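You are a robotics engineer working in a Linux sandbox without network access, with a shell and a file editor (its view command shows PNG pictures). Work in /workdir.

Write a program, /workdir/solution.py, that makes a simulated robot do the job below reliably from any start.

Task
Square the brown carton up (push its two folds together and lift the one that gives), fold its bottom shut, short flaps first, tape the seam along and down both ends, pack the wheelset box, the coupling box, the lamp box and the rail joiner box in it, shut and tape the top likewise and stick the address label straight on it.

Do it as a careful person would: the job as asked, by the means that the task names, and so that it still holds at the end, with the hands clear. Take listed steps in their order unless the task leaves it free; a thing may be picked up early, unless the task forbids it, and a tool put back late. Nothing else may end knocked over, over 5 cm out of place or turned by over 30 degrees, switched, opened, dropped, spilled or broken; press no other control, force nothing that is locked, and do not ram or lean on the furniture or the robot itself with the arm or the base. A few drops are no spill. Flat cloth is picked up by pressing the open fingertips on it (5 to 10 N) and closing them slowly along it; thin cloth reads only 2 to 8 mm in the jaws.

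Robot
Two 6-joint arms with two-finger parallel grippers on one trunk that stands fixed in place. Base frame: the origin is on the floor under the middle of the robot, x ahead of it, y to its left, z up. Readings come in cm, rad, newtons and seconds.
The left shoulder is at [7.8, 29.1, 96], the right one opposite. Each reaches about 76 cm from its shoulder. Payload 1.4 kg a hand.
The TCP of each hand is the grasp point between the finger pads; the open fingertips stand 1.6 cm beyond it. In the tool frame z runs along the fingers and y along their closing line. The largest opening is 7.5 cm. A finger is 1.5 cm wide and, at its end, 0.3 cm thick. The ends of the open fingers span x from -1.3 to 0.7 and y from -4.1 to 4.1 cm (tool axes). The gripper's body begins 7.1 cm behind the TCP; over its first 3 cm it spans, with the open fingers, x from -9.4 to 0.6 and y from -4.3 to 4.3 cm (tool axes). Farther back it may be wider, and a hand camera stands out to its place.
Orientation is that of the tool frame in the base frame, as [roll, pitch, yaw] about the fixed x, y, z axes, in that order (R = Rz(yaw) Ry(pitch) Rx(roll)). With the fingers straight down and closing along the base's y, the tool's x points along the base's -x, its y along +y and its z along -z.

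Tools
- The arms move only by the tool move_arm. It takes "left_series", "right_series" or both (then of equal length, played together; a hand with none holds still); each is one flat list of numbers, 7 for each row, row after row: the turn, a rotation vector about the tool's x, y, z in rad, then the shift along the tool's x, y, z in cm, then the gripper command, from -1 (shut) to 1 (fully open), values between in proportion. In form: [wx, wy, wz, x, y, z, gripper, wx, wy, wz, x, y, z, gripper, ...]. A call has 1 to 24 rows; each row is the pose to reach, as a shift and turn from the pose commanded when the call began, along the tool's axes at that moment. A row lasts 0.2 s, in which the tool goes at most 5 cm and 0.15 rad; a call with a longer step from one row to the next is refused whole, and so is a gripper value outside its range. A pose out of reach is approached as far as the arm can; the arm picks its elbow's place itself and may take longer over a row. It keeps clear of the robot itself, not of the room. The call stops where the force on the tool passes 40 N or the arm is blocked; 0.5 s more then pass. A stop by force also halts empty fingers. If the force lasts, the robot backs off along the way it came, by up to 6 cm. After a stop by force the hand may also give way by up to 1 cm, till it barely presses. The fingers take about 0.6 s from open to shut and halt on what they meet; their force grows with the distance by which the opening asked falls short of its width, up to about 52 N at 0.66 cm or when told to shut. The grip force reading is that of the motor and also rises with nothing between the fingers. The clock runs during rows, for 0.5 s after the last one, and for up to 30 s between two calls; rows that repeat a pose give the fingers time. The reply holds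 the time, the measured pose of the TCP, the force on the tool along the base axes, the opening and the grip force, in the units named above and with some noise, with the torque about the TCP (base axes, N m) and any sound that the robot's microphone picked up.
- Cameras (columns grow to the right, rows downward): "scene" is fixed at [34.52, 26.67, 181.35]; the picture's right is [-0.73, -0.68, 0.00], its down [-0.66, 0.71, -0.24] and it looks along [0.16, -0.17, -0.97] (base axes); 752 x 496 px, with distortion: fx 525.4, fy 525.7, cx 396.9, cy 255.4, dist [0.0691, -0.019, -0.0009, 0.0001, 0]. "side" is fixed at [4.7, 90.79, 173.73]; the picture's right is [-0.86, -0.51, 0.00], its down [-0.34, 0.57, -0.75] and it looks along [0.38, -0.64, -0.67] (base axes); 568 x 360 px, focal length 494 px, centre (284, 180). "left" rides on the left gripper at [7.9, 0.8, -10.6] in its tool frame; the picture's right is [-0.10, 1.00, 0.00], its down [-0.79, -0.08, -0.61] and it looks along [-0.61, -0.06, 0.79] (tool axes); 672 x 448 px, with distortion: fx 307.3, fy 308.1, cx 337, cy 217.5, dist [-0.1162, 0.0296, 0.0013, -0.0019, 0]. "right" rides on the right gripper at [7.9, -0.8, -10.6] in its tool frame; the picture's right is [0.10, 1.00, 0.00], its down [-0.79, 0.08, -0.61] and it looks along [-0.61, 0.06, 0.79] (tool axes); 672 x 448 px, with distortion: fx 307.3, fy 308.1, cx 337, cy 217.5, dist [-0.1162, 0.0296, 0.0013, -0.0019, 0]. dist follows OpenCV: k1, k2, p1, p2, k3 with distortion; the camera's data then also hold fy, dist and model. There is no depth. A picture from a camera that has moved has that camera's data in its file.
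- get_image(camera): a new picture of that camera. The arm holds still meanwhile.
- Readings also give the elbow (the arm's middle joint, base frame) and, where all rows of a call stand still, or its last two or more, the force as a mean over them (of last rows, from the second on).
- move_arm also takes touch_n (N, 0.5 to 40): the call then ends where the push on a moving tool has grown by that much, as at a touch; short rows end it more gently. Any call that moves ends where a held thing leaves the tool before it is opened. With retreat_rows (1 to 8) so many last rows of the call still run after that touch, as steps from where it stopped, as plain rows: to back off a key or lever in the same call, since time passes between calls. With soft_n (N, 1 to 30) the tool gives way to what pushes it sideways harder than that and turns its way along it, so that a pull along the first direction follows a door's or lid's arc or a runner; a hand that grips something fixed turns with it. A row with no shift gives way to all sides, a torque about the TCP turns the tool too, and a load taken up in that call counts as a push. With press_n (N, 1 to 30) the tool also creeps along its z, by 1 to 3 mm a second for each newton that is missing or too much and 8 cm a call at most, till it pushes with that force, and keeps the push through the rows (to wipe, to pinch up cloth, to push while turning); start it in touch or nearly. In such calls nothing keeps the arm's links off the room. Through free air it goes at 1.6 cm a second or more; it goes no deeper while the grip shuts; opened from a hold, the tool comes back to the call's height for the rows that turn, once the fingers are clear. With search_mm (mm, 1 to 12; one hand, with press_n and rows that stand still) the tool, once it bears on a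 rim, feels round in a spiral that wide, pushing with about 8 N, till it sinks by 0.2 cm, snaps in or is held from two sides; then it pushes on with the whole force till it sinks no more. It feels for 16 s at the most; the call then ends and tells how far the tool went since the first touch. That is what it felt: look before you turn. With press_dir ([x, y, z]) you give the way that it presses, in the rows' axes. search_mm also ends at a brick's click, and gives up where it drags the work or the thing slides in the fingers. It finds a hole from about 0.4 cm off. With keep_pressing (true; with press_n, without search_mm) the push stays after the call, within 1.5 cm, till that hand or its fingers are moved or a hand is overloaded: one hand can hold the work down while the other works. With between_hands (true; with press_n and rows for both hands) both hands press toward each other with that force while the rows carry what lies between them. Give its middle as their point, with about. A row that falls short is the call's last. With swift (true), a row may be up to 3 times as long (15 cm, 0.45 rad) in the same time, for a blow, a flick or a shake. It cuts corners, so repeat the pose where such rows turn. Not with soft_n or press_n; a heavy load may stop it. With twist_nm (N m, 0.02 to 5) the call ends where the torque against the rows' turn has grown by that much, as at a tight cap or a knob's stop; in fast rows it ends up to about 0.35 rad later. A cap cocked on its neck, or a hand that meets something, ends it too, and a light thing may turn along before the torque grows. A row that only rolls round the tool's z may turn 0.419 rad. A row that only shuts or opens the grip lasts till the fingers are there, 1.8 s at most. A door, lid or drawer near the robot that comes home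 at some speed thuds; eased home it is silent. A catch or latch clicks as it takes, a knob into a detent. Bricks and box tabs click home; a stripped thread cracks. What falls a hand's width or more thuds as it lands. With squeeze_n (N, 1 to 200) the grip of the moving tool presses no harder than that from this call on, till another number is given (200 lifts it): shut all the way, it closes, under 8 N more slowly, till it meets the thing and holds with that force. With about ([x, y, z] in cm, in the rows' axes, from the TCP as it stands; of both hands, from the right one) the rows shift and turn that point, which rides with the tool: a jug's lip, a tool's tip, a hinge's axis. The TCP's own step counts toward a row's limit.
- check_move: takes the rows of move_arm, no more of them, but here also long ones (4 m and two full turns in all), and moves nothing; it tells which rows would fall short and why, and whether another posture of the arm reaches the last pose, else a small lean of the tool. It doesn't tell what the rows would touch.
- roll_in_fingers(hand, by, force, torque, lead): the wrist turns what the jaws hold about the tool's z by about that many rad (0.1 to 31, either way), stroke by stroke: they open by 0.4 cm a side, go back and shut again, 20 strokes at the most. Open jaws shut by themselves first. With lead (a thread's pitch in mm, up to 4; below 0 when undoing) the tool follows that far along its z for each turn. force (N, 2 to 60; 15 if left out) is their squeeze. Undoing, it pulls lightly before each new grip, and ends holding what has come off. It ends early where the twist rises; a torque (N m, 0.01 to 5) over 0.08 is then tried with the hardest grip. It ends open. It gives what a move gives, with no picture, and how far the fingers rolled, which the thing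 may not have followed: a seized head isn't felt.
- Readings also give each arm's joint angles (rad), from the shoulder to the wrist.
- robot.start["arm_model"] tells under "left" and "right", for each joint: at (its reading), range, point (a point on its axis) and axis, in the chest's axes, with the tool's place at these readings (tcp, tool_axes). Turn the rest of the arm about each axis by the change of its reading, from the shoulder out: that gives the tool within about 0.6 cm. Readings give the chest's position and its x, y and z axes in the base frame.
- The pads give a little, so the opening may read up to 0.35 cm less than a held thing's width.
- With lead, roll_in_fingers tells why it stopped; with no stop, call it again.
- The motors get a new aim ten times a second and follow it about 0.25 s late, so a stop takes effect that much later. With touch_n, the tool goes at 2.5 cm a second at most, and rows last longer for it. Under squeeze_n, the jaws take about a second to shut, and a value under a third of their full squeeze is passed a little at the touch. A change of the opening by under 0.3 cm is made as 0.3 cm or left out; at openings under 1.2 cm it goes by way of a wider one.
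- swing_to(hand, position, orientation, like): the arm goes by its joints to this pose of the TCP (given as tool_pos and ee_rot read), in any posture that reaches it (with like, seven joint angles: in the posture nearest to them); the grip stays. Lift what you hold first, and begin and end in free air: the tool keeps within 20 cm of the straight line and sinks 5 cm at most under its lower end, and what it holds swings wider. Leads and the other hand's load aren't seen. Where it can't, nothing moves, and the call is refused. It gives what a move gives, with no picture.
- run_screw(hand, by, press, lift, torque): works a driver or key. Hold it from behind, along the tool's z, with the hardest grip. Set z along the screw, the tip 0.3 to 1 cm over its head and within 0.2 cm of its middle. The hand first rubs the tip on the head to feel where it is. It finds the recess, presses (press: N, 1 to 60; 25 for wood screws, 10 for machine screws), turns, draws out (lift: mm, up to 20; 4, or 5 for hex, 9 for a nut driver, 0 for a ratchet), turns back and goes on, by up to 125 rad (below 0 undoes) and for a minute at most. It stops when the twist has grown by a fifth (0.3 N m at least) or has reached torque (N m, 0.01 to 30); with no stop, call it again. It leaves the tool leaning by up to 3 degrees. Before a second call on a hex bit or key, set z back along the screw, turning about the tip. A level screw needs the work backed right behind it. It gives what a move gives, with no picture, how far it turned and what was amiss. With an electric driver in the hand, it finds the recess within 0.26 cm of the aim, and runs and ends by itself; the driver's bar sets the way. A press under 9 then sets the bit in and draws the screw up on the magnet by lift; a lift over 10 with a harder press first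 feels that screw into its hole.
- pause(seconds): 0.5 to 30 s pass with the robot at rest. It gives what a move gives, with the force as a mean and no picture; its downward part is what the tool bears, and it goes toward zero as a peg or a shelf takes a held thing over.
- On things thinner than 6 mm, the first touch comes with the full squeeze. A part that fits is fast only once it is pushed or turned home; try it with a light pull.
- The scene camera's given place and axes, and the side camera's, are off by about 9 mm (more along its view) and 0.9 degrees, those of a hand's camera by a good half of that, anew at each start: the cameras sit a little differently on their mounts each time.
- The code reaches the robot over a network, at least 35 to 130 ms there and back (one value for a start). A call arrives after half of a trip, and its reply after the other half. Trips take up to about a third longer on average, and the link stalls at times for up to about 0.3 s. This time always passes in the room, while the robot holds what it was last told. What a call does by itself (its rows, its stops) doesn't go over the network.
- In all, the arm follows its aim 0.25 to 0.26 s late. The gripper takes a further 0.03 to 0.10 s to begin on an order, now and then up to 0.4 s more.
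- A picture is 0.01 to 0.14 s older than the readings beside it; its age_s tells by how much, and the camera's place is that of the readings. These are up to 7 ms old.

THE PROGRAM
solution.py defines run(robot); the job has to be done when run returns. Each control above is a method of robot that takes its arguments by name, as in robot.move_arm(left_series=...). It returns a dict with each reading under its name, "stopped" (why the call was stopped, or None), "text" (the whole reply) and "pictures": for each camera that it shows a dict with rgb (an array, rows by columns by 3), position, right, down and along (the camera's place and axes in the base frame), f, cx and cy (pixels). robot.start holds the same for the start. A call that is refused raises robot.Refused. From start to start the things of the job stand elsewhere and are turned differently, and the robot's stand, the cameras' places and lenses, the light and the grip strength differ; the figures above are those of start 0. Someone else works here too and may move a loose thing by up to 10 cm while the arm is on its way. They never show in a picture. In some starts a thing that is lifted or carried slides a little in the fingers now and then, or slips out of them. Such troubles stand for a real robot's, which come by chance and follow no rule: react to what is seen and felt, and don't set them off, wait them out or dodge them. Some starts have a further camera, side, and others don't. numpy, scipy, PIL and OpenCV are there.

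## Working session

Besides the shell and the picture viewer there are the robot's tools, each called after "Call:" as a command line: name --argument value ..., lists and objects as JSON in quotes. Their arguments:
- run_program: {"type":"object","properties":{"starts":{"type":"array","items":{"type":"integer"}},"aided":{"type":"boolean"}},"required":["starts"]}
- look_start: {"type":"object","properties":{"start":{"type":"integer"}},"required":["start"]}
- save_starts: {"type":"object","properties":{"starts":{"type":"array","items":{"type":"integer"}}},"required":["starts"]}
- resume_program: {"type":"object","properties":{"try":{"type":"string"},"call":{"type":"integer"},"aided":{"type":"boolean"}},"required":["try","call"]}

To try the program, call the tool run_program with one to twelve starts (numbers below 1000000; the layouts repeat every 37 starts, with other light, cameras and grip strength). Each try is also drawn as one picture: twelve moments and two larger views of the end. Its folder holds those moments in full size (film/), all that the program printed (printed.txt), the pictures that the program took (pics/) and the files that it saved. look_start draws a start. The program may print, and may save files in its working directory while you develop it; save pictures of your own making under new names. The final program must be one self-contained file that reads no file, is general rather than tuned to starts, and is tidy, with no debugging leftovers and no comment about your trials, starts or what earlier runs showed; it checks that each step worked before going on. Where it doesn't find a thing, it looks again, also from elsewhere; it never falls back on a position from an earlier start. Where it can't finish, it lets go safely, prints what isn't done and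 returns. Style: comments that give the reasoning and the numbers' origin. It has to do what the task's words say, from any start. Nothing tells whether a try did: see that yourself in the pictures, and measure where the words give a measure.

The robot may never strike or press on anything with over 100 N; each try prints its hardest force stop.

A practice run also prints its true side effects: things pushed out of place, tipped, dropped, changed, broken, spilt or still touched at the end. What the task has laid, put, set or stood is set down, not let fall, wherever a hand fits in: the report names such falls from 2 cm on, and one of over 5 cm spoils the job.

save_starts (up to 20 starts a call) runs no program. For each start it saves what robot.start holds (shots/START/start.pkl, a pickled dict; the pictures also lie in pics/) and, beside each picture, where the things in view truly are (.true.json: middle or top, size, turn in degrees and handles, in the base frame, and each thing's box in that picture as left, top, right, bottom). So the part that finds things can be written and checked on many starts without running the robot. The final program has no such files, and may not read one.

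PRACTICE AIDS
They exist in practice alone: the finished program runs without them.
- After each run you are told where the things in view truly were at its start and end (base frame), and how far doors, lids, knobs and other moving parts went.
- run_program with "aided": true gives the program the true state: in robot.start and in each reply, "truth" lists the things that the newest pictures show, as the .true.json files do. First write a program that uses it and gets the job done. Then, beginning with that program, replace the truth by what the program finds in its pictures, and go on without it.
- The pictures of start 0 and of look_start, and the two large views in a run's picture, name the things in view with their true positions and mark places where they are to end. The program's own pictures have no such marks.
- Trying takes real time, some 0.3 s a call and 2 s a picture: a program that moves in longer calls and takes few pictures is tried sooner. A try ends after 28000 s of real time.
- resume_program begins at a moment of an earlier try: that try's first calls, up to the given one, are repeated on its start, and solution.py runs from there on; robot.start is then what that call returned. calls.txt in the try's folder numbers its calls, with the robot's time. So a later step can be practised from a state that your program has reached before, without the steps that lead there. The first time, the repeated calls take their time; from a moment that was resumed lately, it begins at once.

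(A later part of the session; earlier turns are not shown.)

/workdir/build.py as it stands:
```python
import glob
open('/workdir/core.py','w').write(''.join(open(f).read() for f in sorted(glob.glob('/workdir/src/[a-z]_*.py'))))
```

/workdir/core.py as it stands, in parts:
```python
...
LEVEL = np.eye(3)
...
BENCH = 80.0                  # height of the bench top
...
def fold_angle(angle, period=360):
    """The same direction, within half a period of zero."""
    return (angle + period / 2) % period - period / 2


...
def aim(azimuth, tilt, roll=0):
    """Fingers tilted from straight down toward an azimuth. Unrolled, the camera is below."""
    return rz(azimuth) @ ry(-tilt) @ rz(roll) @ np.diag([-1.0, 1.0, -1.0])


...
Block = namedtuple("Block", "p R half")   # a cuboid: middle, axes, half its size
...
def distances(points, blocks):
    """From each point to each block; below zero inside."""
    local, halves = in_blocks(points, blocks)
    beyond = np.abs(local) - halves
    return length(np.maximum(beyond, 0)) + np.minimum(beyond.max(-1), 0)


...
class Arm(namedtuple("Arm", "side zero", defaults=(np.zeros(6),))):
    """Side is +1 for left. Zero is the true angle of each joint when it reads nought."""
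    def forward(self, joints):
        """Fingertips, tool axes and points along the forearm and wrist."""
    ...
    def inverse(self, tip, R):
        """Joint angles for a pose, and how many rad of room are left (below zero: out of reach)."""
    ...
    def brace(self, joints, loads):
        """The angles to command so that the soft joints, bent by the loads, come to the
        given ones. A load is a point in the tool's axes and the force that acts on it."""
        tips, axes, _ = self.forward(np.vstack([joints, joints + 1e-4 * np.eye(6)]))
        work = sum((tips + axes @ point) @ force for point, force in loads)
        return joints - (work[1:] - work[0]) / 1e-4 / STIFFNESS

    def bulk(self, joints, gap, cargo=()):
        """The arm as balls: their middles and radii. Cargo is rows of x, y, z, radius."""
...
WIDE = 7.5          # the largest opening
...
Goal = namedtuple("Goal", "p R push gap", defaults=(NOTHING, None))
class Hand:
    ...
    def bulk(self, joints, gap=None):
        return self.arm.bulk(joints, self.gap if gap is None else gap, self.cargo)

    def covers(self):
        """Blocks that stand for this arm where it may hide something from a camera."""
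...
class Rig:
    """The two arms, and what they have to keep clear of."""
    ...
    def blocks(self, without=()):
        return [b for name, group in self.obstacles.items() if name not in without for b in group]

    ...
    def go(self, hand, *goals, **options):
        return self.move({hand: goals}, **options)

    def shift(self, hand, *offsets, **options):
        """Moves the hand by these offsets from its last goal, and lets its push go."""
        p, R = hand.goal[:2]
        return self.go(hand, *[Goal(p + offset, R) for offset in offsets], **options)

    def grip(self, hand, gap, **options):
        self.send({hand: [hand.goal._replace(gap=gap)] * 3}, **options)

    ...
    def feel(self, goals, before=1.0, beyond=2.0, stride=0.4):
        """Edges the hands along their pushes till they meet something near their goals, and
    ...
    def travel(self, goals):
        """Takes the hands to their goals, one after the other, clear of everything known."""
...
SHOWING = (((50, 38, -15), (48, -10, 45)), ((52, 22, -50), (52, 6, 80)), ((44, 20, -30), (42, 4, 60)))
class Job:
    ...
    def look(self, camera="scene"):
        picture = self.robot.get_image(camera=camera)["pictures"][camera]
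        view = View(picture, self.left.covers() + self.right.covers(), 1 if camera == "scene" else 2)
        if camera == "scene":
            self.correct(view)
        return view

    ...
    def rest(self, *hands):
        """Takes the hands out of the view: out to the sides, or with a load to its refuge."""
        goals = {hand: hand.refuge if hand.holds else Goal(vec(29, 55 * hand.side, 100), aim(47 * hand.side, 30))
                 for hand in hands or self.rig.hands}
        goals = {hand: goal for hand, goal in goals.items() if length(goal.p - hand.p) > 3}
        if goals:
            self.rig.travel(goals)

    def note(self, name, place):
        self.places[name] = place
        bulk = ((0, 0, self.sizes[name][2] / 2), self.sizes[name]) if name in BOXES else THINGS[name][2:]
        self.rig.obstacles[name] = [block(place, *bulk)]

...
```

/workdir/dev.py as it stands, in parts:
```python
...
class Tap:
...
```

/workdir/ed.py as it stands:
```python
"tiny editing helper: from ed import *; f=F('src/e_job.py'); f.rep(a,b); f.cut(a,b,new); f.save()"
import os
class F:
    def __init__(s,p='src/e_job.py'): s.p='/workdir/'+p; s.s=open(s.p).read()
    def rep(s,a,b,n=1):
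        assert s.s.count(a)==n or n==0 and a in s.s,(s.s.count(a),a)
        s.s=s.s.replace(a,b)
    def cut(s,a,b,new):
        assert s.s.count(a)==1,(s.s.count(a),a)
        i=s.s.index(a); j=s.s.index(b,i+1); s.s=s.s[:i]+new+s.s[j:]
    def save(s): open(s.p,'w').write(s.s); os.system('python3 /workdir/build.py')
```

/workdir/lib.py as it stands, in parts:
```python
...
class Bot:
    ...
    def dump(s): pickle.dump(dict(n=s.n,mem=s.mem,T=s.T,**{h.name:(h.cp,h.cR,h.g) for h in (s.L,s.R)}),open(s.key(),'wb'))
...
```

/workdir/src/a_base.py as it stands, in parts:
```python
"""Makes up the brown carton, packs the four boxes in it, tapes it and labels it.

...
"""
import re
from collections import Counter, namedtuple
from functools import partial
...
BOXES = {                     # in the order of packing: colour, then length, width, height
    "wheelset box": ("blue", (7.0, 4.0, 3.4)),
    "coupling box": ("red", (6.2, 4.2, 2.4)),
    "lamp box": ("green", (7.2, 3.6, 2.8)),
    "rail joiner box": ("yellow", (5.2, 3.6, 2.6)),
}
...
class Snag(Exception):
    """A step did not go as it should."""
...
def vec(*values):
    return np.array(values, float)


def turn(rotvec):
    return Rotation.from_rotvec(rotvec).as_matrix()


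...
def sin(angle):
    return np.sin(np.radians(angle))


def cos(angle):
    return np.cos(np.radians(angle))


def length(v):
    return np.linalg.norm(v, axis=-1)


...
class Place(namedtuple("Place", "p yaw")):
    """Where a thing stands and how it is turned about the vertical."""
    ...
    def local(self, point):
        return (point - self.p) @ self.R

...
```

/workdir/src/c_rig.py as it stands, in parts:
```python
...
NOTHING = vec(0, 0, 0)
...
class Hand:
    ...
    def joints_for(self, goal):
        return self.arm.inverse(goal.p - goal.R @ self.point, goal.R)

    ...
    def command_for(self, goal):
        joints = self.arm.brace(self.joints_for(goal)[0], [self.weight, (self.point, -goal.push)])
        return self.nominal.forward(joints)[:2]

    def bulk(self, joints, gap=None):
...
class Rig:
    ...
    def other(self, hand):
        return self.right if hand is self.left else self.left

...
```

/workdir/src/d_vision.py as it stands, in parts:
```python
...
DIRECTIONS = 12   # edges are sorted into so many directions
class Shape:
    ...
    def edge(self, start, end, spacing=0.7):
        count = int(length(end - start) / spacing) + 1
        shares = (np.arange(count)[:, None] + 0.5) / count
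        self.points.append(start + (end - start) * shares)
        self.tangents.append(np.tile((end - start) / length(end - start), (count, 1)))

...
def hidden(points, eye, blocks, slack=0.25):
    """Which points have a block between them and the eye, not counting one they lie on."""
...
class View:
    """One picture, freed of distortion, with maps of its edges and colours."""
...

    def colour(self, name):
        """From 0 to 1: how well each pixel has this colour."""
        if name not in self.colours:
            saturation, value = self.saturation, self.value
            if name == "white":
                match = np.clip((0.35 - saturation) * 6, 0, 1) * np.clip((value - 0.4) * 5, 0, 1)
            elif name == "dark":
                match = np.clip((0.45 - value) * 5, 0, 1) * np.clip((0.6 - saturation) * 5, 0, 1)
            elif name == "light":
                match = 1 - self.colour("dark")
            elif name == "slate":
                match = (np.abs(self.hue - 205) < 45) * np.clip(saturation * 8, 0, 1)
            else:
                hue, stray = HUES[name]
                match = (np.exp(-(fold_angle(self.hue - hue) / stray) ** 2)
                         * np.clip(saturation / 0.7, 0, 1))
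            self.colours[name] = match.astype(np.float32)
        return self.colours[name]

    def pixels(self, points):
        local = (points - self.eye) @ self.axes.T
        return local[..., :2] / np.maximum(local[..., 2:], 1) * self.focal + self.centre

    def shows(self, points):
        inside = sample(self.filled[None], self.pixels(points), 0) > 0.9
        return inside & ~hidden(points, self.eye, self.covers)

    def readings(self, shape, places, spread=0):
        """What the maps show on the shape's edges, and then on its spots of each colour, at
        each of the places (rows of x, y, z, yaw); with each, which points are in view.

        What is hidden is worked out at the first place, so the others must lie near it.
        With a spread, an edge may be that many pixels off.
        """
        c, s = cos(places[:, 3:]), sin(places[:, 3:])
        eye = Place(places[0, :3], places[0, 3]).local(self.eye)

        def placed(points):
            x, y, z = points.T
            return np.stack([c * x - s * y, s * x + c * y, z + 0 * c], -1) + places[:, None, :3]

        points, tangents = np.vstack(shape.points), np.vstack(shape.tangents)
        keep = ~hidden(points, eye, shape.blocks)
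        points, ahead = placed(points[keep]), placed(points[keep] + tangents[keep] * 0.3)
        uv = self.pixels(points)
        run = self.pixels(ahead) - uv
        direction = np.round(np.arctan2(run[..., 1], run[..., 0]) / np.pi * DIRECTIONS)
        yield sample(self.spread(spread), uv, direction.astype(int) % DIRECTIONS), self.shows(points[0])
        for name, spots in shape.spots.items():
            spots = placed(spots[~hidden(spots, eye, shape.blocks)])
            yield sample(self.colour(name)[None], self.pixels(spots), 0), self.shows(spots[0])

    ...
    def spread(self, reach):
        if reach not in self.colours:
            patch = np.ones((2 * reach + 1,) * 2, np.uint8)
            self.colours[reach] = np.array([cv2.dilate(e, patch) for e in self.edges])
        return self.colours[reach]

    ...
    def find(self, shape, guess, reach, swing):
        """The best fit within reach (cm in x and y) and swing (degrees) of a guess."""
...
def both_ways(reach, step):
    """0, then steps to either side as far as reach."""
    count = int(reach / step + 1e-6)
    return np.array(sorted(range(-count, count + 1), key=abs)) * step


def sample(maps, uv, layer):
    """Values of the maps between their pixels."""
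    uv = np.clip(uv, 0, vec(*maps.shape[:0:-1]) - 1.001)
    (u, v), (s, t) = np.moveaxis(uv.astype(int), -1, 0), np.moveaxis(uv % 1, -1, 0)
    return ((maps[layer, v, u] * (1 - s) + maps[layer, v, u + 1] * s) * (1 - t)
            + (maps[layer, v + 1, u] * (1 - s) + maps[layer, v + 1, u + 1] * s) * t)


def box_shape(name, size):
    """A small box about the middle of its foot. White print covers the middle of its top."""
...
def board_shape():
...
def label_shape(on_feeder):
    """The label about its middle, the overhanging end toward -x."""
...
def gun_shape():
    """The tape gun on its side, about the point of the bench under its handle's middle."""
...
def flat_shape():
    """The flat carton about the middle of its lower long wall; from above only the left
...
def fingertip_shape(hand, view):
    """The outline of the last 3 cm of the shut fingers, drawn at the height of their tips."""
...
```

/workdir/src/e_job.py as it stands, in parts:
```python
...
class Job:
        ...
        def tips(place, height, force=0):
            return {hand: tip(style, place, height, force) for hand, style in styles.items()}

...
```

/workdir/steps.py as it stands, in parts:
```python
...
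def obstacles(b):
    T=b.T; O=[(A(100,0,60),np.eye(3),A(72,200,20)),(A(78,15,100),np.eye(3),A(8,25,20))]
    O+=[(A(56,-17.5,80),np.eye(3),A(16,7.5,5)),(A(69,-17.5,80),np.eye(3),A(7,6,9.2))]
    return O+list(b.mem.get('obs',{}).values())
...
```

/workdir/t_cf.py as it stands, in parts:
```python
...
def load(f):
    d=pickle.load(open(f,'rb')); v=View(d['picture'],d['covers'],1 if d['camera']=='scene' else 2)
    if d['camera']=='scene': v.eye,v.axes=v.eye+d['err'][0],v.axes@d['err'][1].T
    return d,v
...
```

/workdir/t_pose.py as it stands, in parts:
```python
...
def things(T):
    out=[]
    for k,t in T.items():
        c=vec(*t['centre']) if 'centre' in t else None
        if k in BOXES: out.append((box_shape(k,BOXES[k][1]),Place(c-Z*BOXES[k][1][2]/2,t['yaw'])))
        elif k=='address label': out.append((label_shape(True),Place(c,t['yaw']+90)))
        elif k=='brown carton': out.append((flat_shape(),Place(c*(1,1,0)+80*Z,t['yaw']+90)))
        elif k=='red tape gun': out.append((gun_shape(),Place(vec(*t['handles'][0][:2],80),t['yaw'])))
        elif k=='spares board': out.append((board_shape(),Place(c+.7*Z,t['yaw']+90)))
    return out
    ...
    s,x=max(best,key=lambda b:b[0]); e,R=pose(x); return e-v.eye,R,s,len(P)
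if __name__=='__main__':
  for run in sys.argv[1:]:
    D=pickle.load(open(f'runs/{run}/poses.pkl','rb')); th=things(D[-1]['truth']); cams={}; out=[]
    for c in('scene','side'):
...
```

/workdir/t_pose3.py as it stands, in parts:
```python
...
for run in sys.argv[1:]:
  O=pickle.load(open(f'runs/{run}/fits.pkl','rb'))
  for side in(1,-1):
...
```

```bash
cd /workdir && cat > /tmp/e2.py <<'E'
from ed import *
f=F('src/c_rig.py')
f.rep('''        joints = self.arm.brace(self.joints_for(goal)[0], [self.weight, (self.point, -goal.push)])
        return self.nominal.forward(joints)[:2]
''','''        joints, room = self.joints_for(goal)
        if room < -0.15:
            raise Snag(f"the {self.name} hand can't reach {goal.p.round()}")
        return self.nominal.forward(self.arm.brace(joints, [self.weight, (self.point, -goal.push)]))[:2]
''')
f.save()
f=F('src/a_base.py')
f.rep('import re\n','import copy\nimport re\n')
f.save()
f=F('src/d_vision.py')
f.rep('''    def colour(self, name):''','''    def moved(self, shift, turned):
        """The same picture, taken from a place that is shifted and turned."""
        view = copy.copy(self)
        view.eye, view.axes = self.eye + shift, self.axes @ turned.T
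        return view

    def colour(self, name):''')
f.rep('''        points, ahead = placed(points[keep]), placed(points[keep] + tangents[keep] * 0.3)
        uv = self.pixels(points)
        run = self.pixels(ahead) - uv
        direction = np.round(np.arctan2(run[..., 1], run[..., 0]) / np.pi * DIRECTIONS)
        yield sample(self.spread(spread), uv, direction.astype(int) % DIRECTIONS), self.shows(points[0])
''','''        points, ahead = placed(points[keep]), placed(points[keep] + tangents[keep] * 0.3)
        uv, _, direction = self.traces(points, ahead)
        yield sample(self.spread(spread), uv, direction), self.shows(points[0])
''')
f.rep('''    def shows(self, points):
''','''    def traces(self, points, ahead):
        """For bits of edge from points to ahead: their pixels, normals and directions."""
        uv = self.pixels(points)
        run = self.pixels(ahead) - uv
        angle = np.arctan2(run[..., 1], run[..., 0])
        return (uv, np.stack([-np.sin(angle), np.cos(angle)], -1),
                np.round(angle / np.pi * DIRECTIONS).astype(int) % DIRECTIONS)

    def shows(self, points):
''')
f.save()
E
python3 /tmp/e2.py; cat > src/e_calib.py <<'E'


# ---------------------------------------------------------------------------------------
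# Calibrating. Each joint's zero is off by up to 5 degrees and each camera by up to one.
# The things on the bench have known sizes and heights, and all three cameras see them:
# least squares finds the errors with which all the pictures agree.
# ---------------------------------------------------------------------------------------

def spreads(shift, angle):
    return np.append([shift] * 3, [np.radians(angle)] * 3)


class Calibration:
    """Errors holds six numbers for each camera, arm and hand picture, and three for each
    thing. Scales tells their usual sizes."""

    def __init__(self, hands, things, scene):
        self.things, self.sights, self.tips = things, [], []
        self.scales = {"scene": spreads(0.6, 0.5), **{name: vec(2, 2, 3) for name in things}}
        for hand in hands:
            self.scales[hand.name] = np.radians((0.8, 1.2, 1.2, 3, 1.5, 3))
            self.scales[hand.name + " mount"] = spreads(0.35, 0.35)
        self.errors = {name: 0 * scale for name, scale in self.scales.items()}
        self.scene = scene
        self.sights.append(partial(self.scene_view, scene))

    def scene_view(self, view, errors):
        return view.moved(errors["scene"][:3], turn(errors["scene"][3:]))

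    def hand_view(self, view, hand, joints, errors):
        read_tip, read_R, _ = hand.nominal.forward(joints)
        tip, R, _ = hand.nominal.forward(joints + errors[hand.name])
        mount = errors[hand.name + " mount"]
        eye = tip + R @ ((view.eye - read_tip) @ read_R + mount[:3])
        return view.moved(eye - view.eye, R @ turn(mount[3:]) @ read_R.T)

    def place(self, name, errors):
        place, (x, y, yaw) = self.things[name][1], errors[name]
        return Place(place.p + (x, y, 0), place.yaw + yaw)

    def edges(self, view):
        """The bits of edge that a view should show: for each thing, their starts and ends."""
        bits = {}
        for name, (shape, _) in self.things.items():
            place = self.place(name, self.errors)
            points, tangents = np.vstack(shape.points), np.vstack(shape.tangents)
            world = points @ place.R.T + place.p
            keep = (~hidden(points, place.local(view.eye), shape.blocks) & view.shows(world)
                    & ((world - view.eye) @ view.axes[2] > 5))
            bits[name] = np.array([points, points + 0.3 * tangents])[:, keep]
        return bits

    def placed(self, bits, errors):
        places = {name: self.place(name, errors) for name in bits}
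        return np.concatenate([bits[name] @ place.R.T + place.p for name, place in places.items()], 1)

    def add_hand_picture(self, view, hand, joints):
        """Play in the joints moves each picture a little more. To begin with, the play takes
        up the whole turn that brings the things' edges onto those in the picture."""
        key = len(self.sights)
        self.scales[key] = spreads(0.2, 0.3)

        def sight(errors):
            return self.hand_view(view, hand, joints, errors).moved(errors[key][:3], turn(errors[key][3:]))

        def score(play):
            seen = view.moved(NOTHING, turn(play))
            uv, _, direction = seen.traces(*bits)
            return sample(view.spread(2), uv, direction).mean()

        bits = self.placed(self.edges(view), self.errors)
        if bits.shape[1] < 150:
            return
        grid = np.stack(np.meshgrid(both_ways(9, 1.2), both_ways(9, 1.2), both_ways(8, 2)), -1)
        self.errors[key] = np.append(NOTHING, max(np.radians(grid).reshape(-1, 3) @ view.axes, key=score))
        self.sights.append(sight)

    def add_fingertips(self, hand, joints, pixel):
        self.tips.append((hand, joints, pixel))

    def marks(self, sight, reach):
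        """Looks across each bit of edge for the picture's edge. Gives a function that tells
        for any errors by how much the two miss each other."""
        view = sight(self.errors)
        bits = self.edges(view)
        uv, normals, direction = view.traces(*self.placed(bits, self.errors))
        offsets = both_ways(reach, 0.25)[:, None]
        values = sample(view.edges, uv + offsets[..., None] * normals, direction) - 0.1 * (offsets / reach) ** 2
        found = uv + offsets[values.argmax(0)] * normals
        # Neighbouring bits share their errors, so each counts as if it were 3 pixels off.
        weights = np.clip(values.max(0) / 0.4, 0, 1) / 3
        # One that lies far off has likely found another edge.
        weights /= np.hypot(1, 2.5 * offsets[values.argmax(0), 0] / reach)
        return lambda errors: weights * ((sight(errors).pixels(self.placed(bits, errors)[0]) - found) * normals).sum(1)

    def tip_misses(self, errors):
        view = self.scene_view(self.scene, errors)
        return np.ravel([view.pixels(hand.nominal.forward(joints + errors[hand.name])[0]) - pixel
                         for hand, joints, pixel in self.tips]) / 1.2

    def solve(self):
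        names = [name for name in self.scales if name in self.errors]
        scales = np.concatenate([self.scales[name] for name in names])
        cuts = np.cumsum([len(self.scales[name]) for name in names])[:-1]

        def unpacked(x):
            return dict(zip(names, np.split(x * scales, cuts)))

        x = np.concatenate([self.errors[name] for name in names]) / scales
        for reach in (5, 4, 4, 3, 3, 2, 2):
            terms = [self.marks(sight, reach) for sight in self.sights] + [self.tip_misses]

            def misses(x):
                errors = unpacked(x)
                return np.concatenate([term(errors) for term in terms] + [x])

            now = misses(x)
            slopes = np.array([misses(x + 0.01 * step) - now for step in np.eye(len(x))]).T / 0.01
            # What misses by more than twice its usual size counts less and less.
            weights = 1 / np.hypot(1, now / 2)
            x = x - np.linalg.lstsq(slopes * weights[:, None], now * weights, rcond=None)[0]
            self.errors = unpacked(x)
E
git mv src/e_job.py src/f_job.py 2>/dev/null || mv src/e_job.py src/f_job.py; sed -i 's#src/e_job.py#src/f_job.py#g' ed.py; python3 build.py
cat > t_ba.py <<'E'
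import sys,pickle,time; from dev import *
np.set_printoptions(precision=2,suppress=True,linewidth=200)
class H:
    def __init__(s,name,side): s.name=name; s.side=side; s.nominal=Arm(side)
def setup(run):
    D=pickle.load(open(f'runs/{run}/poses.pkl','rb')); O=pickle.load(open(f'runs/{run}/fits.pkl','rb'))
    v=View(D[0]['pics']['scene'],D[0]['covers']); T=D[-1]['truth']; th={}; true={}
    for k,t in T.items():
        c=vec(*t['centre']) if 'centre' in t else None
        if k in BOXES: sh,pl=box_shape(k,BOXES[k][1]),Place(c-Z*BOXES[k][1][2]/2,t['yaw'])
        elif k=='address label': sh,pl=label_shape(True),Place(c,t['yaw']+90)
        elif k=='brown carton': sh,pl=flat_shape(),Place(c*(1,1,0)+80*Z,t['yaw']+90)
        elif k=='red tape gun': sh,pl=gun_shape(),Place(vec(*t['handles'][0][:2],80),t['yaw'])
        elif k=='spares board': sh,pl=board_shape(),Place(c+.7*Z,t['yaw']+90)
        else: continue
        true[k]=pl; th[k]=sh,v.find(sh,pl,3,0)[0]
    return D,O,v,th,true
def tipsight(d,bg,h):
    v=View(d['pics']['scene']); ch=np.abs(cv2.GaussianBlur(np.log(v.rgb+15.)-np.log(bg.rgb+15.),(0,0),.8)).max(-1)
    m=(np.clip(ch*5-.5,0,1)*np.clip((.4-v.saturation)*6,0,1)).astype(np.float32); v.colours['dark']=m; v.colours['light']=1-m
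    h.tip,h.R,h.width=d['hands'][h.name]
    if hidden(h.tip[None]+.7*h.R[:,2],v.eye,d['covers'])[0] or abs((v.eye-h.tip)@h.R[:,2])/length(v.eye-h.tip)>.85: return
    p,s=v.find(fingertip_shape(h,v),Place(h.tip,0),0,0)
    if s>.93: return v.pixels(p.p)
def report(C,O,true,label):
    E=C.errors; out=label+' things %s'%np.mean([(C.place(k,E).p-true[k].p)[:2] for k in true],0)
    for nm,side in(('left',1),('right',-1)):
        A=[];R_=[]
        for o in O:
            if o['side']!=side: continue
            q=Arm(side).inverse(o['tip'],o['R'])[0]; t,R,_=Arm(side,E[nm]).forward(q)
            for c,(eye,p,s,yaw) in o['rays'].items():
                if s>.93 and c=='side': r=(p-eye)/length(p-eye); d=t-eye; A.append(d-r*(d@r))
        out+='\n    %s dq%s side-tips n%d med %.2f mean %s'%(nm[0],np.degrees(E[nm]),len(A),np.median(length(np.array(A))) if A else -1,np.mean(A,0) if A else '')
    print(out,flush=True)
if __name__=='__main__':
  for run in sys.argv[1:]:
    D,O,v,th,true=setup(run); hands=H('left',1),H('right',-1)
    C=Calibration(hands,th,v); report(C,O,true,run+' raw'); t0=time.time()
    for d in D[1:]:
        for h in hands:
            q=h.nominal.inverse(*d['hands'][h.name][:2])[0]; hv=View(d['pics'][h.name],d['covers'],2)
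            n=C.placed(C.edges(hv),C.errors).shape[1]
            if n>330 and sum(getattr(s,'h',0) is h for s in C.sights)<7: C.add_hand_picture(hv,h,q); C.sights[-1].h=h
    C.solve(); report(C,O,true,'views %d %.0fs'%(len(C.sights),time.time()-t0))
    for d in D[1:]:
        for h in hands:
            px=tipsight(d,v,h)
            if px is not None: C.add_fingertips(h,h.nominal.inverse(*d['hands'][h.name][:2])[0],px)
    print('    tips before',C.tip_misses(C.errors).reshape(-1,2).round(1).tolist())
    C.solve(); report(C,O,true,'+tips %d'%len(C.tips))
    print('    play',np.array([C.errors[k]/C.scales[k] for k in C.errors if isinstance(k,int)]).std(0),'scene',C.errors['scene']/C.scales['scene'],'mounts',*[C.errors[h.name+' mount']/C.scales[h.name+' mount'] for h in hands])
E
export OMP_NUM_THREADS=1; (python3 t_ba.py 078_start5 078_start20 > /tmp/a.txt 2>&1 &  python3 t_ba.py 078_start7 078_start22 > /tmp/b.txt 2>&1; wait; cat /tmp/a.txt /tmp/b.txt)
```

```text
078_start5 raw things [-0.16  0.05]
    l dq[0. 0. 0. 0. 0. 0.] side-tips n8 med 1.92 mean [ 0.75 -1.21 -1.24]
    r dq[0. 0. 0. 0. 0. 0.] side-tips n0 med -1.00 mean 
views 13 10s things [-0.42  0.03]
    l dq[ 0.06 -1.62  0.44 -0.79 -0.47 -0.17] side-tips n8 med 1.50 mean [ 0.78 -0.83 -0.75]
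    r dq[ 1.14  0.58 -0.53  2.99  1.39 -0.59] side-tips n0 med -1.00 mean 
    tips before [[0.0, 3.4], [-0.6, 6.3], [-2.3, 5.7], [1.5, 2.8], [-0.9, -1.1], [0.1, 4.5], [-2.5, 6.0], [-2.2, 5.7], [-1.9, -2.2]]
+tips 9 things [-0.22 -0.96]
    l dq[ 0.68 -0.32 -0.68 -1.44 -0.92 -0.21] side-tips n8 med 1.90 mean [ 1.35 -1.01 -0.77]
    r dq[ 2.53  0.82 -0.65  3.19  1.52 -0.05] side-tips n0 med -1.00 mean 
    play [0.3  0.39 0.4  0.37 0.44 0.27] scene [-0.29 -1.36 -2.23 -0.04  0.   -4.01] mounts [-0.07  0.54 -0.04 -0.31  0.99  0.02] [ 0.31  1.92 -0.39 -0.7  -1.49 -0.18]
078_start20 raw things [ 0.92 -1.51]
    l dq[0. 0. 0. 0. 0. 0.] side-tips n3 med 1.56 mean [ 1.06  0.7  -0.61]
    r dq[0. 0. 0. 0. 0. 0.] side-tips n14 med 0.91 mean [ 0.44  0.36 -0.7 ]
views 15 13s things [ 0.77 -0.54]
    l dq[ 0.42 -0.33  0.04 -2.49 -0.23 -2.57] side-tips n3 med 1.42 mean [ 1.37 -0.1  -0.03]
    r dq[ 0.28 -0.18 -0.42 -0.42 -1.05  0.6 ] side-tips n14 med 1.09 mean [ 0.96  0.04 -0.31]
    tips before [[1.1, -1.5], [5.0, -1.1], [0.9, -1.5], [0.2, -2.4], [-0.3, -1.5], [-0.6, -1.6], [-2.0, -4.0], [-0.1, -1.1]]
+tips 8 things [ 0.89 -0.35]
    l dq[ 0.23 -0.63  0.25 -2.43 -0.48 -2.78] side-tips n3 med 1.31 mean [ 1.25 -0.07 -0.05]
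    r dq[ 0.24 -0.16 -0.19 -0.71 -0.82  0.39] side-tips n14 med 1.05 mean [ 0.9   0.1  -0.39]
    play [0.37 0.28 0.35 0.48 0.27 0.56] scene [ 0.35 -0.86  0.28  2.13  0.28 -0.74] mounts [-0.44  0.74 -0.07  0.46 -0.77 -0.08] [-1.57 -0.    1.76  0.37 -1.46  0.03]
078_start7 raw things [-1.5   0.82]
    l dq[0. 0. 0. 0. 0. 0.] side-tips n2 med 0.95 mean [ 0.9   0.29 -0.02]
    r dq[0. 0. 0. 0. 0. 0.] side-tips n11 med 1.35 mean [ 0.65  0.66 -1.05]
views 15 13s things [-0.27  0.54]
    l dq[-0.27  0.37  0.42 -0.52 -0.86 -3.14] side-tips n2 med 0.97 mean [ 0.71  0.54 -0.28]
    r dq[-0.16 -0.73  1.18 -0.47  0.68  0.67] side-tips n11 med 1.45 mean [ 0.17  0.71 -1.18]
    tips before [[3.3, 0.3], [6.4, 2.4], [3.8, 0.7], [4.7, 1.5], [2.8, 0.6], [5.7, 2.5], [4.2, -0.4], [5.4, 1.6]]
+tips 8 things [0.1  0.16]
    l dq[-0.6   0.25 -0.02 -0.16 -1.23 -3.8 ] side-tips n2 med 1.03 mean [ 0.83  0.52 -0.24]
    r dq[ 0.21 -0.62  0.97 -0.46  0.59  0.68] side-tips n11 med 1.32 mean [ 0.39  0.64 -1.04]
    play [0.52 0.28 0.52 1.51 0.27 0.26] scene [ 0.9  -1.14 -0.64  0.02 -1.17 -0.12] mounts [-0.11 -0.34 -0.06  0.09 -0.06  0.01] [ 0.79  1.2  -0.47 -0.52 -0.78 -0.22]
078_start22 raw things [2.7 1.5]
    l dq[0. 0. 0. 0. 0. 0.] side-tips n0 med -1.00 mean 
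    r dq[0. 0. 0. 0. 0. 0.] side-tips n6 med 0.54 mean [-0.18 -0.19  0.27]
views 15 13s things [0.23 0.94]
    l dq[ 0.41 -0.02 -0.44  0.88  2.35 -5.27] side-tips n0 med -1.00 mean 
    r dq[-0.35 -0.05  0.63  2.27  0.09  1.72] side-tips n6 med 1.15 mean [-1.14  0.05 -0.33]
    tips before [[-1.7, 0.6], [-2.6, 2.5], [-0.9, -1.3], [-3.6, 2.6], [-2.3, 0.9], [-1.4, 0.5], [-10.4, -2.6], [-2.6, 1.4], [-4.2, 0.8], [-1.6, 0.8], [-3.6, 2.3], [-3.0, 2.4], [-3.8, 4.3]]
+tips 13 things [-0.11 -0.37]
    l dq[ 1.29  0.41 -0.14 -0.15  1.9  -5.34] side-tips n0 med -1.00 mean 
    r dq[ 0.05  1.14 -1.15  3.83 -1.36  2.85] side-tips n6 med 0.53 mean [-0.55  0.05 -0.22]
    play [0.61 3.04 0.37 3.7  0.74 0.54] scene [-3.61 -2.21 -0.21 -0.73  0.81 -1.9 ] mounts [ 0.57  0.88 -0.65  0.89  0.02 -0.04] [-1.09  0.7   2.77  0.33 -0.91 -0.25]
```

```bash
cd /workdir && python3 - <<'E'
import pickle
from dev import *
f=open('runs/077_start12/trace.pkl','rb')
while True:
    try: r=pickle.load(f)
    except EOFError: break
    if 180<=r['n']<=222:
        g=r['T'].get('red tape gun'); h=r['hands']['l']
        print(r['n'],r['by'],'w%.2f'%h['w'],h['F'],g and {k:g[k] for k in g if k not in('box','name','size')}, g and (vec(*g['handles'][0])-h['tip'])@h['R'], g and (vec(*g['centre'])-h['tip'])@h['R'])
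E
```

```text
180 feel:494 w2.18 [ 2.   2.3 -3.2] {'centre': [57.7, 33.4, 107.5], 'yaw': -114.0, 'tilt': 88, 'foot_top_z': [94.3, 120.6], 'handles': [[61.3, 41.6, 110.6]]} [-4.3  1.1 -2.1] [ 4.9 -1.2 -2.2]
181 feel:497 w2.18 [ 2.6  4.5 -3.5] {'centre': [57.6, 33.4, 107.4], 'yaw': -114.0, 'tilt': 88, 'foot_top_z': [94.3, 120.6], 'handles': [[61.3, 41.6, 110.6]]} [-4.5  1.1 -2.2] [ 4.8 -1.1 -2.2]
182 down_left_end:1746 w2.18 [ 2.2  5.6 -2.6] {'centre': [57.7, 33.4, 103.1], 'yaw': -115.0, 'tilt': 88, 'foot_top_z': [90.0, 116.2], 'handles': [[61.4, 41.5, 106.2]]} [-4.5  1.1 -2.2] [ 4.7 -1.1 -2.2]
183 down_left_end:1750 w2.18 [ 2.6  5.8 -3.4] {'centre': [55.3, 28.3, 106.2], 'yaw': -115.0, 'tilt': 89, 'foot_top_z': [89.9, 122.4], 'handles': [[58.1, 34.4, 112.9]]} [-3.9  1.2 -2.2] [ 5.3 -1.  -2.4]
184 down_left_end:1751 w2.18 [-2.  -1.8 -5.9] {'centre': [56.9, 31.9, 116.7], 'yaw': -116.0, 'tilt': 89, 'foot_top_z': [100.1, 133.3], 'handles': [[59.0, 36.5, 124.7]]} [-3.5  0.8 -2.2] [ 5.7 -1.5 -2.4]
185 tack:1736 w2.18 [-0.7  0.4 -4.3] {'centre': [56.9, 31.9, 116.7], 'yaw': -116.0, 'tilt': 89, 'foot_top_z': [100.1, 133.3], 'handles': [[59.1, 36.5, 124.7]]} [-3.5  0.8 -2.1] [ 5.7 -1.5 -2.4]
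187 travel:509 w2.18 [-0.3  1.1 -4.9] {'centre': [56.9, 31.9, 116.7], 'yaw': -116.0, 'tilt': 89, 'foot_top_z': [100.1, 133.3], 'handles': [[59.1, 36.5, 124.7]]} [-3.5  0.8 -2.1] [ 5.7 -1.5 -2.4]
189 feel:490 w2.18 [-0.5 -0.3 -4.3] {'centre': [56.9, 31.9, 116.7], 'yaw': -116.0, 'tilt': 89, 'foot_top_z': [100.1, 133.3], 'handles': [[59.1, 36.5, 124.7]]} [-3.5  0.8 -2.1] [ 5.7 -1.5 -2.4]
190 feel:494 w2.18 [-0.4 -0.5 -3.9] {'centre': [56.9, 31.9, 116.7], 'yaw': -116.0, 'tilt': 89, 'foot_top_z': [100.1, 133.3], 'handles': [[59.1, 36.5, 124.7]]} [-3.5  0.8 -2.1] [ 5.7 -1.5 -2.4]
191 feel:494 w2.18 [ 0.   0.3 -4.6] {'centre': [56.9, 31.9, 116.7], 'yaw': -116.0, 'tilt': 89, 'foot_top_z': [100.1, 133.3], 'handles': [[59.1, 36.5, 124.7]]} [-3.5  0.8 -2.1] [ 5.7 -1.5 -2.4]
192 feel:494 w2.18 [-0.6 -0.5 -4.5] {'centre': [56.9, 31.9, 116.7], 'yaw': -116.0, 'tilt': 89, 'foot_top_z': [100.1, 133.3], 'handles': [[59.1, 36.5, 124.7]]} [-3.5  0.8 -2.1] [ 5.7 -1.5 -2.4]
193 feel:497 w2.18 [-0.5  0.3 -4.3] {'centre': [56.9, 31.9, 116.7], 'yaw': -116.0, 'tilt': 89, 'foot_top_z': [100.1, 133.3], 'handles': [[59.0, 36.5, 124.8]]} [-3.6  0.7 -2.2] [ 5.7 -1.5 -2.4]
194 travel:509 w2.18 [ 0.3 -0.1 -3.5] {'centre': [40.6, -3.6, 114.8], 'yaw': 154.0, 'tilt': 89, 'foot_top_z': [99.4, 130.2], 'handles': [[41.5, -2.1, 124.2]]} [-3.1  0.3 -2.1] [ 6.3 -1.4 -2.4]
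195 lay_strip:1769 w2.18 [-0.4  0.2 -3.2] {'centre': [40.6, -3.6, 105.8], 'yaw': 153.0, 'tilt': 88, 'foot_top_z': [90.4, 121.2], 'handles': [[41.6, -2.2, 115.1]]} [-3.1  0.3 -2. ] [ 6.2 -1.3 -2.5]
196 feel:490 w2.18 [ 0.6 -1.1 -4.9] {'centre': [41.1, -2.5, 105.7], 'yaw': 159.0, 'tilt': 88, 'foot_top_z': [90.3, 121.1], 'handles': [[42.1, -1.1, 115.0]]} [-3.   0.2 -2. ] [ 6.3 -1.5 -2.5]
197 feel:494 w2.18 [-0.6 -0.2 -5. ] {'centre': [41.3, -2.0, 105.7], 'yaw': 163.0, 'tilt': 88, 'foot_top_z': [90.3, 121.2], 'handles': [[42.3, -0.5, 115.1]]} [-3.1  0.2 -2.1] [ 6.3 -1.6 -2.5]
198 feel:494 w2.18 [ 1.4 -3.  -2.8] {'centre': [41.4, -1.8, 105.7], 'yaw': -177.0, 'tilt': 88, 'foot_top_z': [90.2, 121.2], 'handles': [[42.4, -0.2, 115.0]]} [-3.   0.1 -2.1] [ 6.3 -1.6 -2.5]
199 feel:497 w2.18 [-1.2 -6.2 -3.2] {'centre': [41.4, -1.7, 105.7], 'yaw': -169.0, 'tilt': 89, 'foot_top_z': [90.2, 121.2], 'handles': [[42.4, -0.1, 115.0]]} [-3.2 -0.1 -2.1] [ 6.1 -2.  -2.5]
200 lay_strip:1771 w2.18 [-1.8 -4.3 -6.2] {'centre': [41.4, -1.7, 109.4], 'yaw': 179.0, 'tilt': 88, 'foot_top_z': [93.9, 125.0], 'handles': [[42.5, -0.2, 118.7]]} [-3.1 -0.1 -2.1] [ 6.2 -1.9 -2.5]
201 lay_strip:1773 w2.18 [ 1.  -0.4 -3.8] {'centre': [42.8, 1.0, 111.8], 'yaw': 103.0, 'tilt': 89, 'foot_top_z': [96.2, 127.4], 'handles': [[43.5, 2.3, 121.2]]} [-3.1  0.1 -2.1] [ 6.2 -1.8 -2.4]
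203 lay_strip:1774 w2.18 [-1.3 -1.9  4.1] {'centre': [50.0, 16.9, 112.7], 'yaw': -118.0, 'tilt': 88, 'foot_top_z': [96.1, 129.3], 'handles': [[52.7, 22.2, 120.2]]} [-3.7  0.4 -2.1] [ 5.6 -1.8 -2.4]
204 lay_strip:1777 w2.18 [-0.7 -2.1  1.5] {'centre': [54.7, 27.1, 111.8], 'yaw': -117.0, 'tilt': 88, 'foot_top_z': [96.0, 127.5], 'handles': [[58.0, 33.8, 117.6]]} [-3.8  0.6 -2. ] [ 5.4 -1.8 -2.2]
205 down_left_end:1744 w2.18 [-2.6 -1.9 -4.5] {'centre': [58.7, 35.3, 107.9], 'yaw': -115.0, 'tilt': 89, 'foot_top_z': [94.9, 121.0], 'handles': [[62.5, 43.4, 111.1]]} [-4.1  0.9 -2. ] [ 5.2 -1.4 -2.1]
206 feel:490 w2.18 [ 2.9  0.5 -4.2] {'centre': [58.3, 34.7, 107.6], 'yaw': -116.0, 'tilt': 89, 'foot_top_z': [94.6, 120.7], 'handles': [[62.1, 42.9, 110.7]]} [-4.2  1.1 -2.1] [ 5.1 -1.2 -2.2]
207 feel:494 w2.18 [ 0.8  0.8 -4.2] {'centre': [58.1, 34.3, 107.6], 'yaw': -116.0, 'tilt': 88, 'foot_top_z': [94.6, 120.6], 'handles': [[61.9, 42.5, 110.7]]} [-4.2  1.1 -2.2] [ 5.  -1.2 -2.2]
208 feel:494 w2.18 [ 2.1  0.4 -4.9] {'centre': [57.9, 33.9, 107.7], 'yaw': -116.0, 'tilt': 89, 'foot_top_z': [94.7, 120.7], 'handles': [[61.8, 42.1, 110.8]]} [-4.2  1.1 -2.1] [ 5.1 -1.3 -2.2]
209 feel:494 w2.18 [ 1.6  0.8 -4.6] {'centre': [57.8, 33.6, 107.6], 'yaw': -116.0, 'tilt': 88, 'foot_top_z': [94.6, 120.7], 'handles': [[61.6, 41.8, 110.7]]} [-4.2  1.1 -2.2] [ 5.1 -1.2 -2.2]
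210 feel:494 w2.18 [ 1.7  1.9 -3.2] {'centre': [57.7, 33.4, 107.8], 'yaw': -115.0, 'tilt': 89, 'foot_top_z': [94.7, 120.8], 'handles': [[61.4, 41.6, 110.8]]} [-4.2  1.2 -2.2] [ 5.  -1.2 -2.2]
211 feel:494 w2.18 [ 2.8  2.7 -3.9] {'centre': [57.8, 33.2, 107.8], 'yaw': -114.0, 'tilt': 89, 'foot_top_z': [94.6, 121.0], 'handles': [[61.4, 41.4, 111.0]]} [-4.3  1.2 -2.2] [ 5.  -1.1 -2.2]
212 feel:497 w2.18 [-0.9 -0.7 -4.2] {'centre': [56.3, 31.7, 108.1], 'yaw': -121.0, 'tilt': 87, 'foot_top_z': [96.3, 119.9], 'handles': [[61.0, 39.7, 110.1]]} [-4.3  1.  -2.1] [ 4.9 -1.3 -2.2]
213 down_left_end:1746 w2.18 [0.6 0.4 5.3] {'centre': [56.1, 31.4, 106.0], 'yaw': -120.0, 'tilt': 88, 'foot_top_z': [96.3, 115.7], 'handles': [[60.8, 39.6, 106.4]]} [-4.5  0.8 -2.1] [ 4.6 -1.6 -2.1]
214 down_left_end:1750 w2.19 [ 0.2  1.9 10.6] {'centre': [53.4, 25.5, 110.4], 'yaw': -119.0, 'tilt': 89, 'foot_top_z': [96.1, 124.8], 'handles': [[57.5, 32.8, 114.8]]} [-4.2  0.8 -2.1] [ 4.9 -1.6 -2.4]
215 down_left_end:1751 w0.00 [-1.   0.4 -1. ] None None None
216 clear_hands:1053 w0.00 [-0.7 -0.5 -0.1] None None None
217 travel:509 w0.00 [1.4 1.8 1.2] None None None
218 travel:509 w0.00 [0.5 0.1 2.3] None None None
220 travel:509 w7.50 [-2.2 -0.8 -0.4] {'centre': [72.7, 26.4, 82.9], 'yaw': 94.0, 'tilt': 0, 'foot_top_z': [80.0, 85.8], 'handles': [[75.1, 17.2, 82.9]]} [-40.3  23.1   3.7] [-30.9  22.    3.7]
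222 travel:509 w7.50 [0.7 0.3 0.6] None None None
```

```bash
cd /workdir && cat > x4.py <<'E'
"ground truth of the arms: pictures at poses, then the same poses with a box in each hand"
from dev import *
import t_ba
OBST={"bench": [Block(vec(100, 0, BENCH - 20), LEVEL, vec(73, 200, 20))],"trunk": [Block(vec(0, 0, 66.5), LEVEL, vec(15, 45, 20))],
      "card": [Block(vec(80, 25, 95), LEVEL, vec(15, 27, 15))],"unseen": [Block(vec(65, 0, BENCH), LEVEL, vec(35, 70, 9))]}
def poses(rig):
    rng=np.random.default_rng(2); out=[]
    def ok(h,g):
        q,m=h.joints_for(g); mid,rad=h.bulk(q,7.5)
        return m>.12 and (distances(mid,rig.blocks())-rad[:,None]).min()>2.5 and mid[:,0][:-8].min()>20
    def apart(gs):
        (a,ra),(b,rb)=[h.bulk(h.joints_for(g)[0],7.5) for h,g in gs.items()]
        return (length(a[:,None]-b)-ra[:,None]-rb).min()>6
    for roll in(0,100,-100,0,50,-50,140,-140):   # looking
        while True:
            gs={}
            for h in rig.hands:
                for _ in range(5000):
                    az,tilt=-h.side*rng.uniform(-25,50),rng.uniform(8,40); R=aim(az,tilt,roll*h.side); d=R@vec(-.4,0,.92)
                    at=vec(rng.uniform(44,54),rng.uniform(18,32) if h.side>0 else rng.uniform(-14,-2),80); eye=at-d*rng.uniform(27,36)
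                    g=Goal(eye-R@vec(7.9,0,-12.2),R,gap=WIDE)
                    if d[2]<-.75 and ok(h,g): break
                else: raise Exception('none')
                gs[h]=g
            if apart(gs): break
        out.append(gs)
    for ps in SHOWING: out.append({h:Goal(vec(x,y,93),aim(az,68,90*h.side),gap=0) for h,(x,y,az) in zip(rig.hands,ps)})
    while len(out)<32:
        gs={}
        for h in rig.hands:
            while True:
                g=Goal(vec(rng.uniform(36,56),rng.uniform(12,50) if h.side>0 else rng.uniform(-28,12),rng.uniform(92,106)),aim(-h.side*rng.uniform(-30,95),rng.uniform(0,88),rng.uniform(-180,180)),gap=0)
                if ok(h,g): break
            gs[h]=g
        if apart(gs): out.append(gs)
    return out
def run(robot):
    tap=Tap(robot); job=Job(tap); rig=job.rig; rig.obstacles=dict(OBST); data=[]; held=[]
    def snap(cams,k,to):
        d={k:tap.last[k] for k in tap.last if k.startswith(('left_','right_'))}; d['pics']={}; d['hands']={h.name:(h.tip,h.R,h.width) for h in rig.hands}; d['covers']=job.left.covers()+job.right.covers(); d['k']=k
        d['joints']={h.name:h.joints for h in rig.hands}
        for c in cams: d['pics'][c]=tap.get_image(camera=c)['pictures'][c]
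        d['truth']=dict(tap.fresh); to.append(d); pickle.dump((data,held),open('poses.pkl','wb'))
    P=poses(rig); job.rest(); snap(('scene',),-1,data); T=dict(tap.T)
    for k,gs in enumerate(P[:11]):
        try: rig.travel(gs)
        except Snag as e: print(k,e); continue
        snap(('left','right') if k<8 else ('scene','left','right'),k,data)
    job.rest(); job.look(); T=tap.T; L,Rh=rig.hands
    del rig.obstacles['unseen']
    pl=lambda n:Place(vec(*tap.T[n]['centre'])-Z*BOXES[n][1][2]/2,fold_angle(tap.T[n]['yaw']-20,180)+20)
    for n in BOXES: job.note(n,pl(n))
    job.note('label',Place(vec(*T['address label']['centre']),T['address label']['yaw']+90))
    names=sorted(BOXES,key=lambda n:length(pl(n).p-vec(35,-25,81)))[:2]
    def grab(h,n,R):
        top=pl(n).p+Z*BOXES[n][1][2]
        rig.travel({h:Goal(top+5*Z,R,gap=0)}); dz=rig.feel({h:Goal(top,R,-3*Z,0)},before=2.2,beyond=2.5); print(h.name,'z err %.2f'%dz)
        rig.go(h,Goal(top+(3-dz)*Z,R,gap=0),Goal(top+(3-dz)*Z,R,gap=WIDE)); job.look(); g=pl(n).p+Z*(BOXES[n][1][2]-1.7-dz); rig.go(h,Goal(g,R)); rig.grip(h,0,squeeze_n=30); print(n,h.width); rig.obstacles.pop(n,0); rig.shift(h,10*Z); return g
    g=grab(Rh,names[0],aim(pl(names[0]).yaw,28)); fl=vec(*T['brown carton']['centre']); spot=vec(fl[0]-5,8,g[2]-.1)
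    rig.travel({Rh:Goal(spot+5*Z,aim(20,28))}); rig.feel({Rh:Goal(spot,aim(20,28),-2*Z)},before=2,beyond=3); rig.grip(Rh,WIDE); rig.shift(Rh,7*Z); job.rest(); job.look()
    grab(L,names[0],aim(fold_angle(pl(names[0]).yaw,180)-0,12)); job.rest(L); job.look(); grab(Rh,names[1],aim(pl(names[1]).yaw,28))
    rig.obstacles['unseen']=OBST['unseen']; rig.travel({h:g._replace(gap=0) for h,g in P[8].items()}); snap(('scene',),-2,held); held[0]['names']=names
    for k,gs in enumerate(P):
        try: rig.travel({h:g._replace(gap=0) for h,g in gs.items()})
        except Snag as e: print(k,e); continue
        snap((),k,held)
        if not all(n in tap.fresh for n in names): print('unlisted',k)
E
python3 - <<'E'
import x4,util
from core import *
r=Rig(type('R',(),dict(start=util.load(0)))()); r.obstacles=x4.OBST
for gs in x4.poses(r)[:11]: print(*[(g.p.round(),np.degrees(h.joints_for(g)[0]).round()) for h,g in gs.items()])
E
printf 'import sys; sys.path.insert(0,"/workdir")\nfrom x4 import run\n' > solution.py; cat solution_dev.py
```

```text
(array([42., 18., 95.]), array([19., 16., 88., 60., 97., 23.])) (array([ 36., -15.,  96.]), array([-26.,  10.,  94.,  63.,  91.,   4.]))
(array([44., 24., 96.]), array([ 1., 14., 92., 62., 86., 84.])) (array([43., -9., 97.]), array([-19.,  10., 100.,  44., 100., -80.]))
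(array([47., 22., 93.]), array([ 20.,  24.,  86.,  58.,  97., -69.])) (array([ 43., -14.,  95.]), array([-36.,  -1., 123.,  22.,  76.,  82.]))
(array([47., 19., 93.]), array([14., 38., 62., 72., 92., 16.])) (array([ 38., -12.,  97.]), array([-30.,  14.,  87.,  63.,  84., -21.]))
(array([38., 28., 98.]), array([-1., 14., 84., 75., 83.,  2.])) (array([44., -4., 95.]), array([ -34.,   32.,   67.,   71.,   77., -102.]))
(array([48., 29., 94.]), array([  6.,  36.,  63.,  74.,  93., -27.])) (array([ 48., -19.,  97.]), array([-18.,  24.,  76.,  67.,  97.,  77.]))
(array([43., 22., 98.]), array([  1.,   8.,  97.,  63.,  80., 100.])) (array([ 41., -13., 100.]), array([ -12.,   -5.,  115.,   40.,  110., -110.]))
(array([51., 25., 95.]), array([  14.,   24.,   82.,   62.,   98., -109.])) (array([45., -4., 94.]), array([-49.,  36.,  73.,  61.,  62.,  70.]))
(array([50., 38., 93.]), array([-30.,  16., 133., -29.,  49.,  69.])) (array([ 48., -10.,  93.]), array([ -8.,  16., 134., -33., 123., -74.]))
(array([52., 22., 93.]), array([-11.,  26., 115., -11.,  35.,  55.])) (array([52.,  6., 93.]), array([-21.,  48.,  77.,   2., 142., -58.]))
(array([44., 20., 93.]), array([ -5.,   2., 152., -37.,  58.,  75.])) (array([42.,  4., 93.]), array([-29.,  20., 128., -33., 119., -77.]))
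import sys; sys.path.insert(0,'/workdir')
import dev
def run(robot): dev.go(robot)
```

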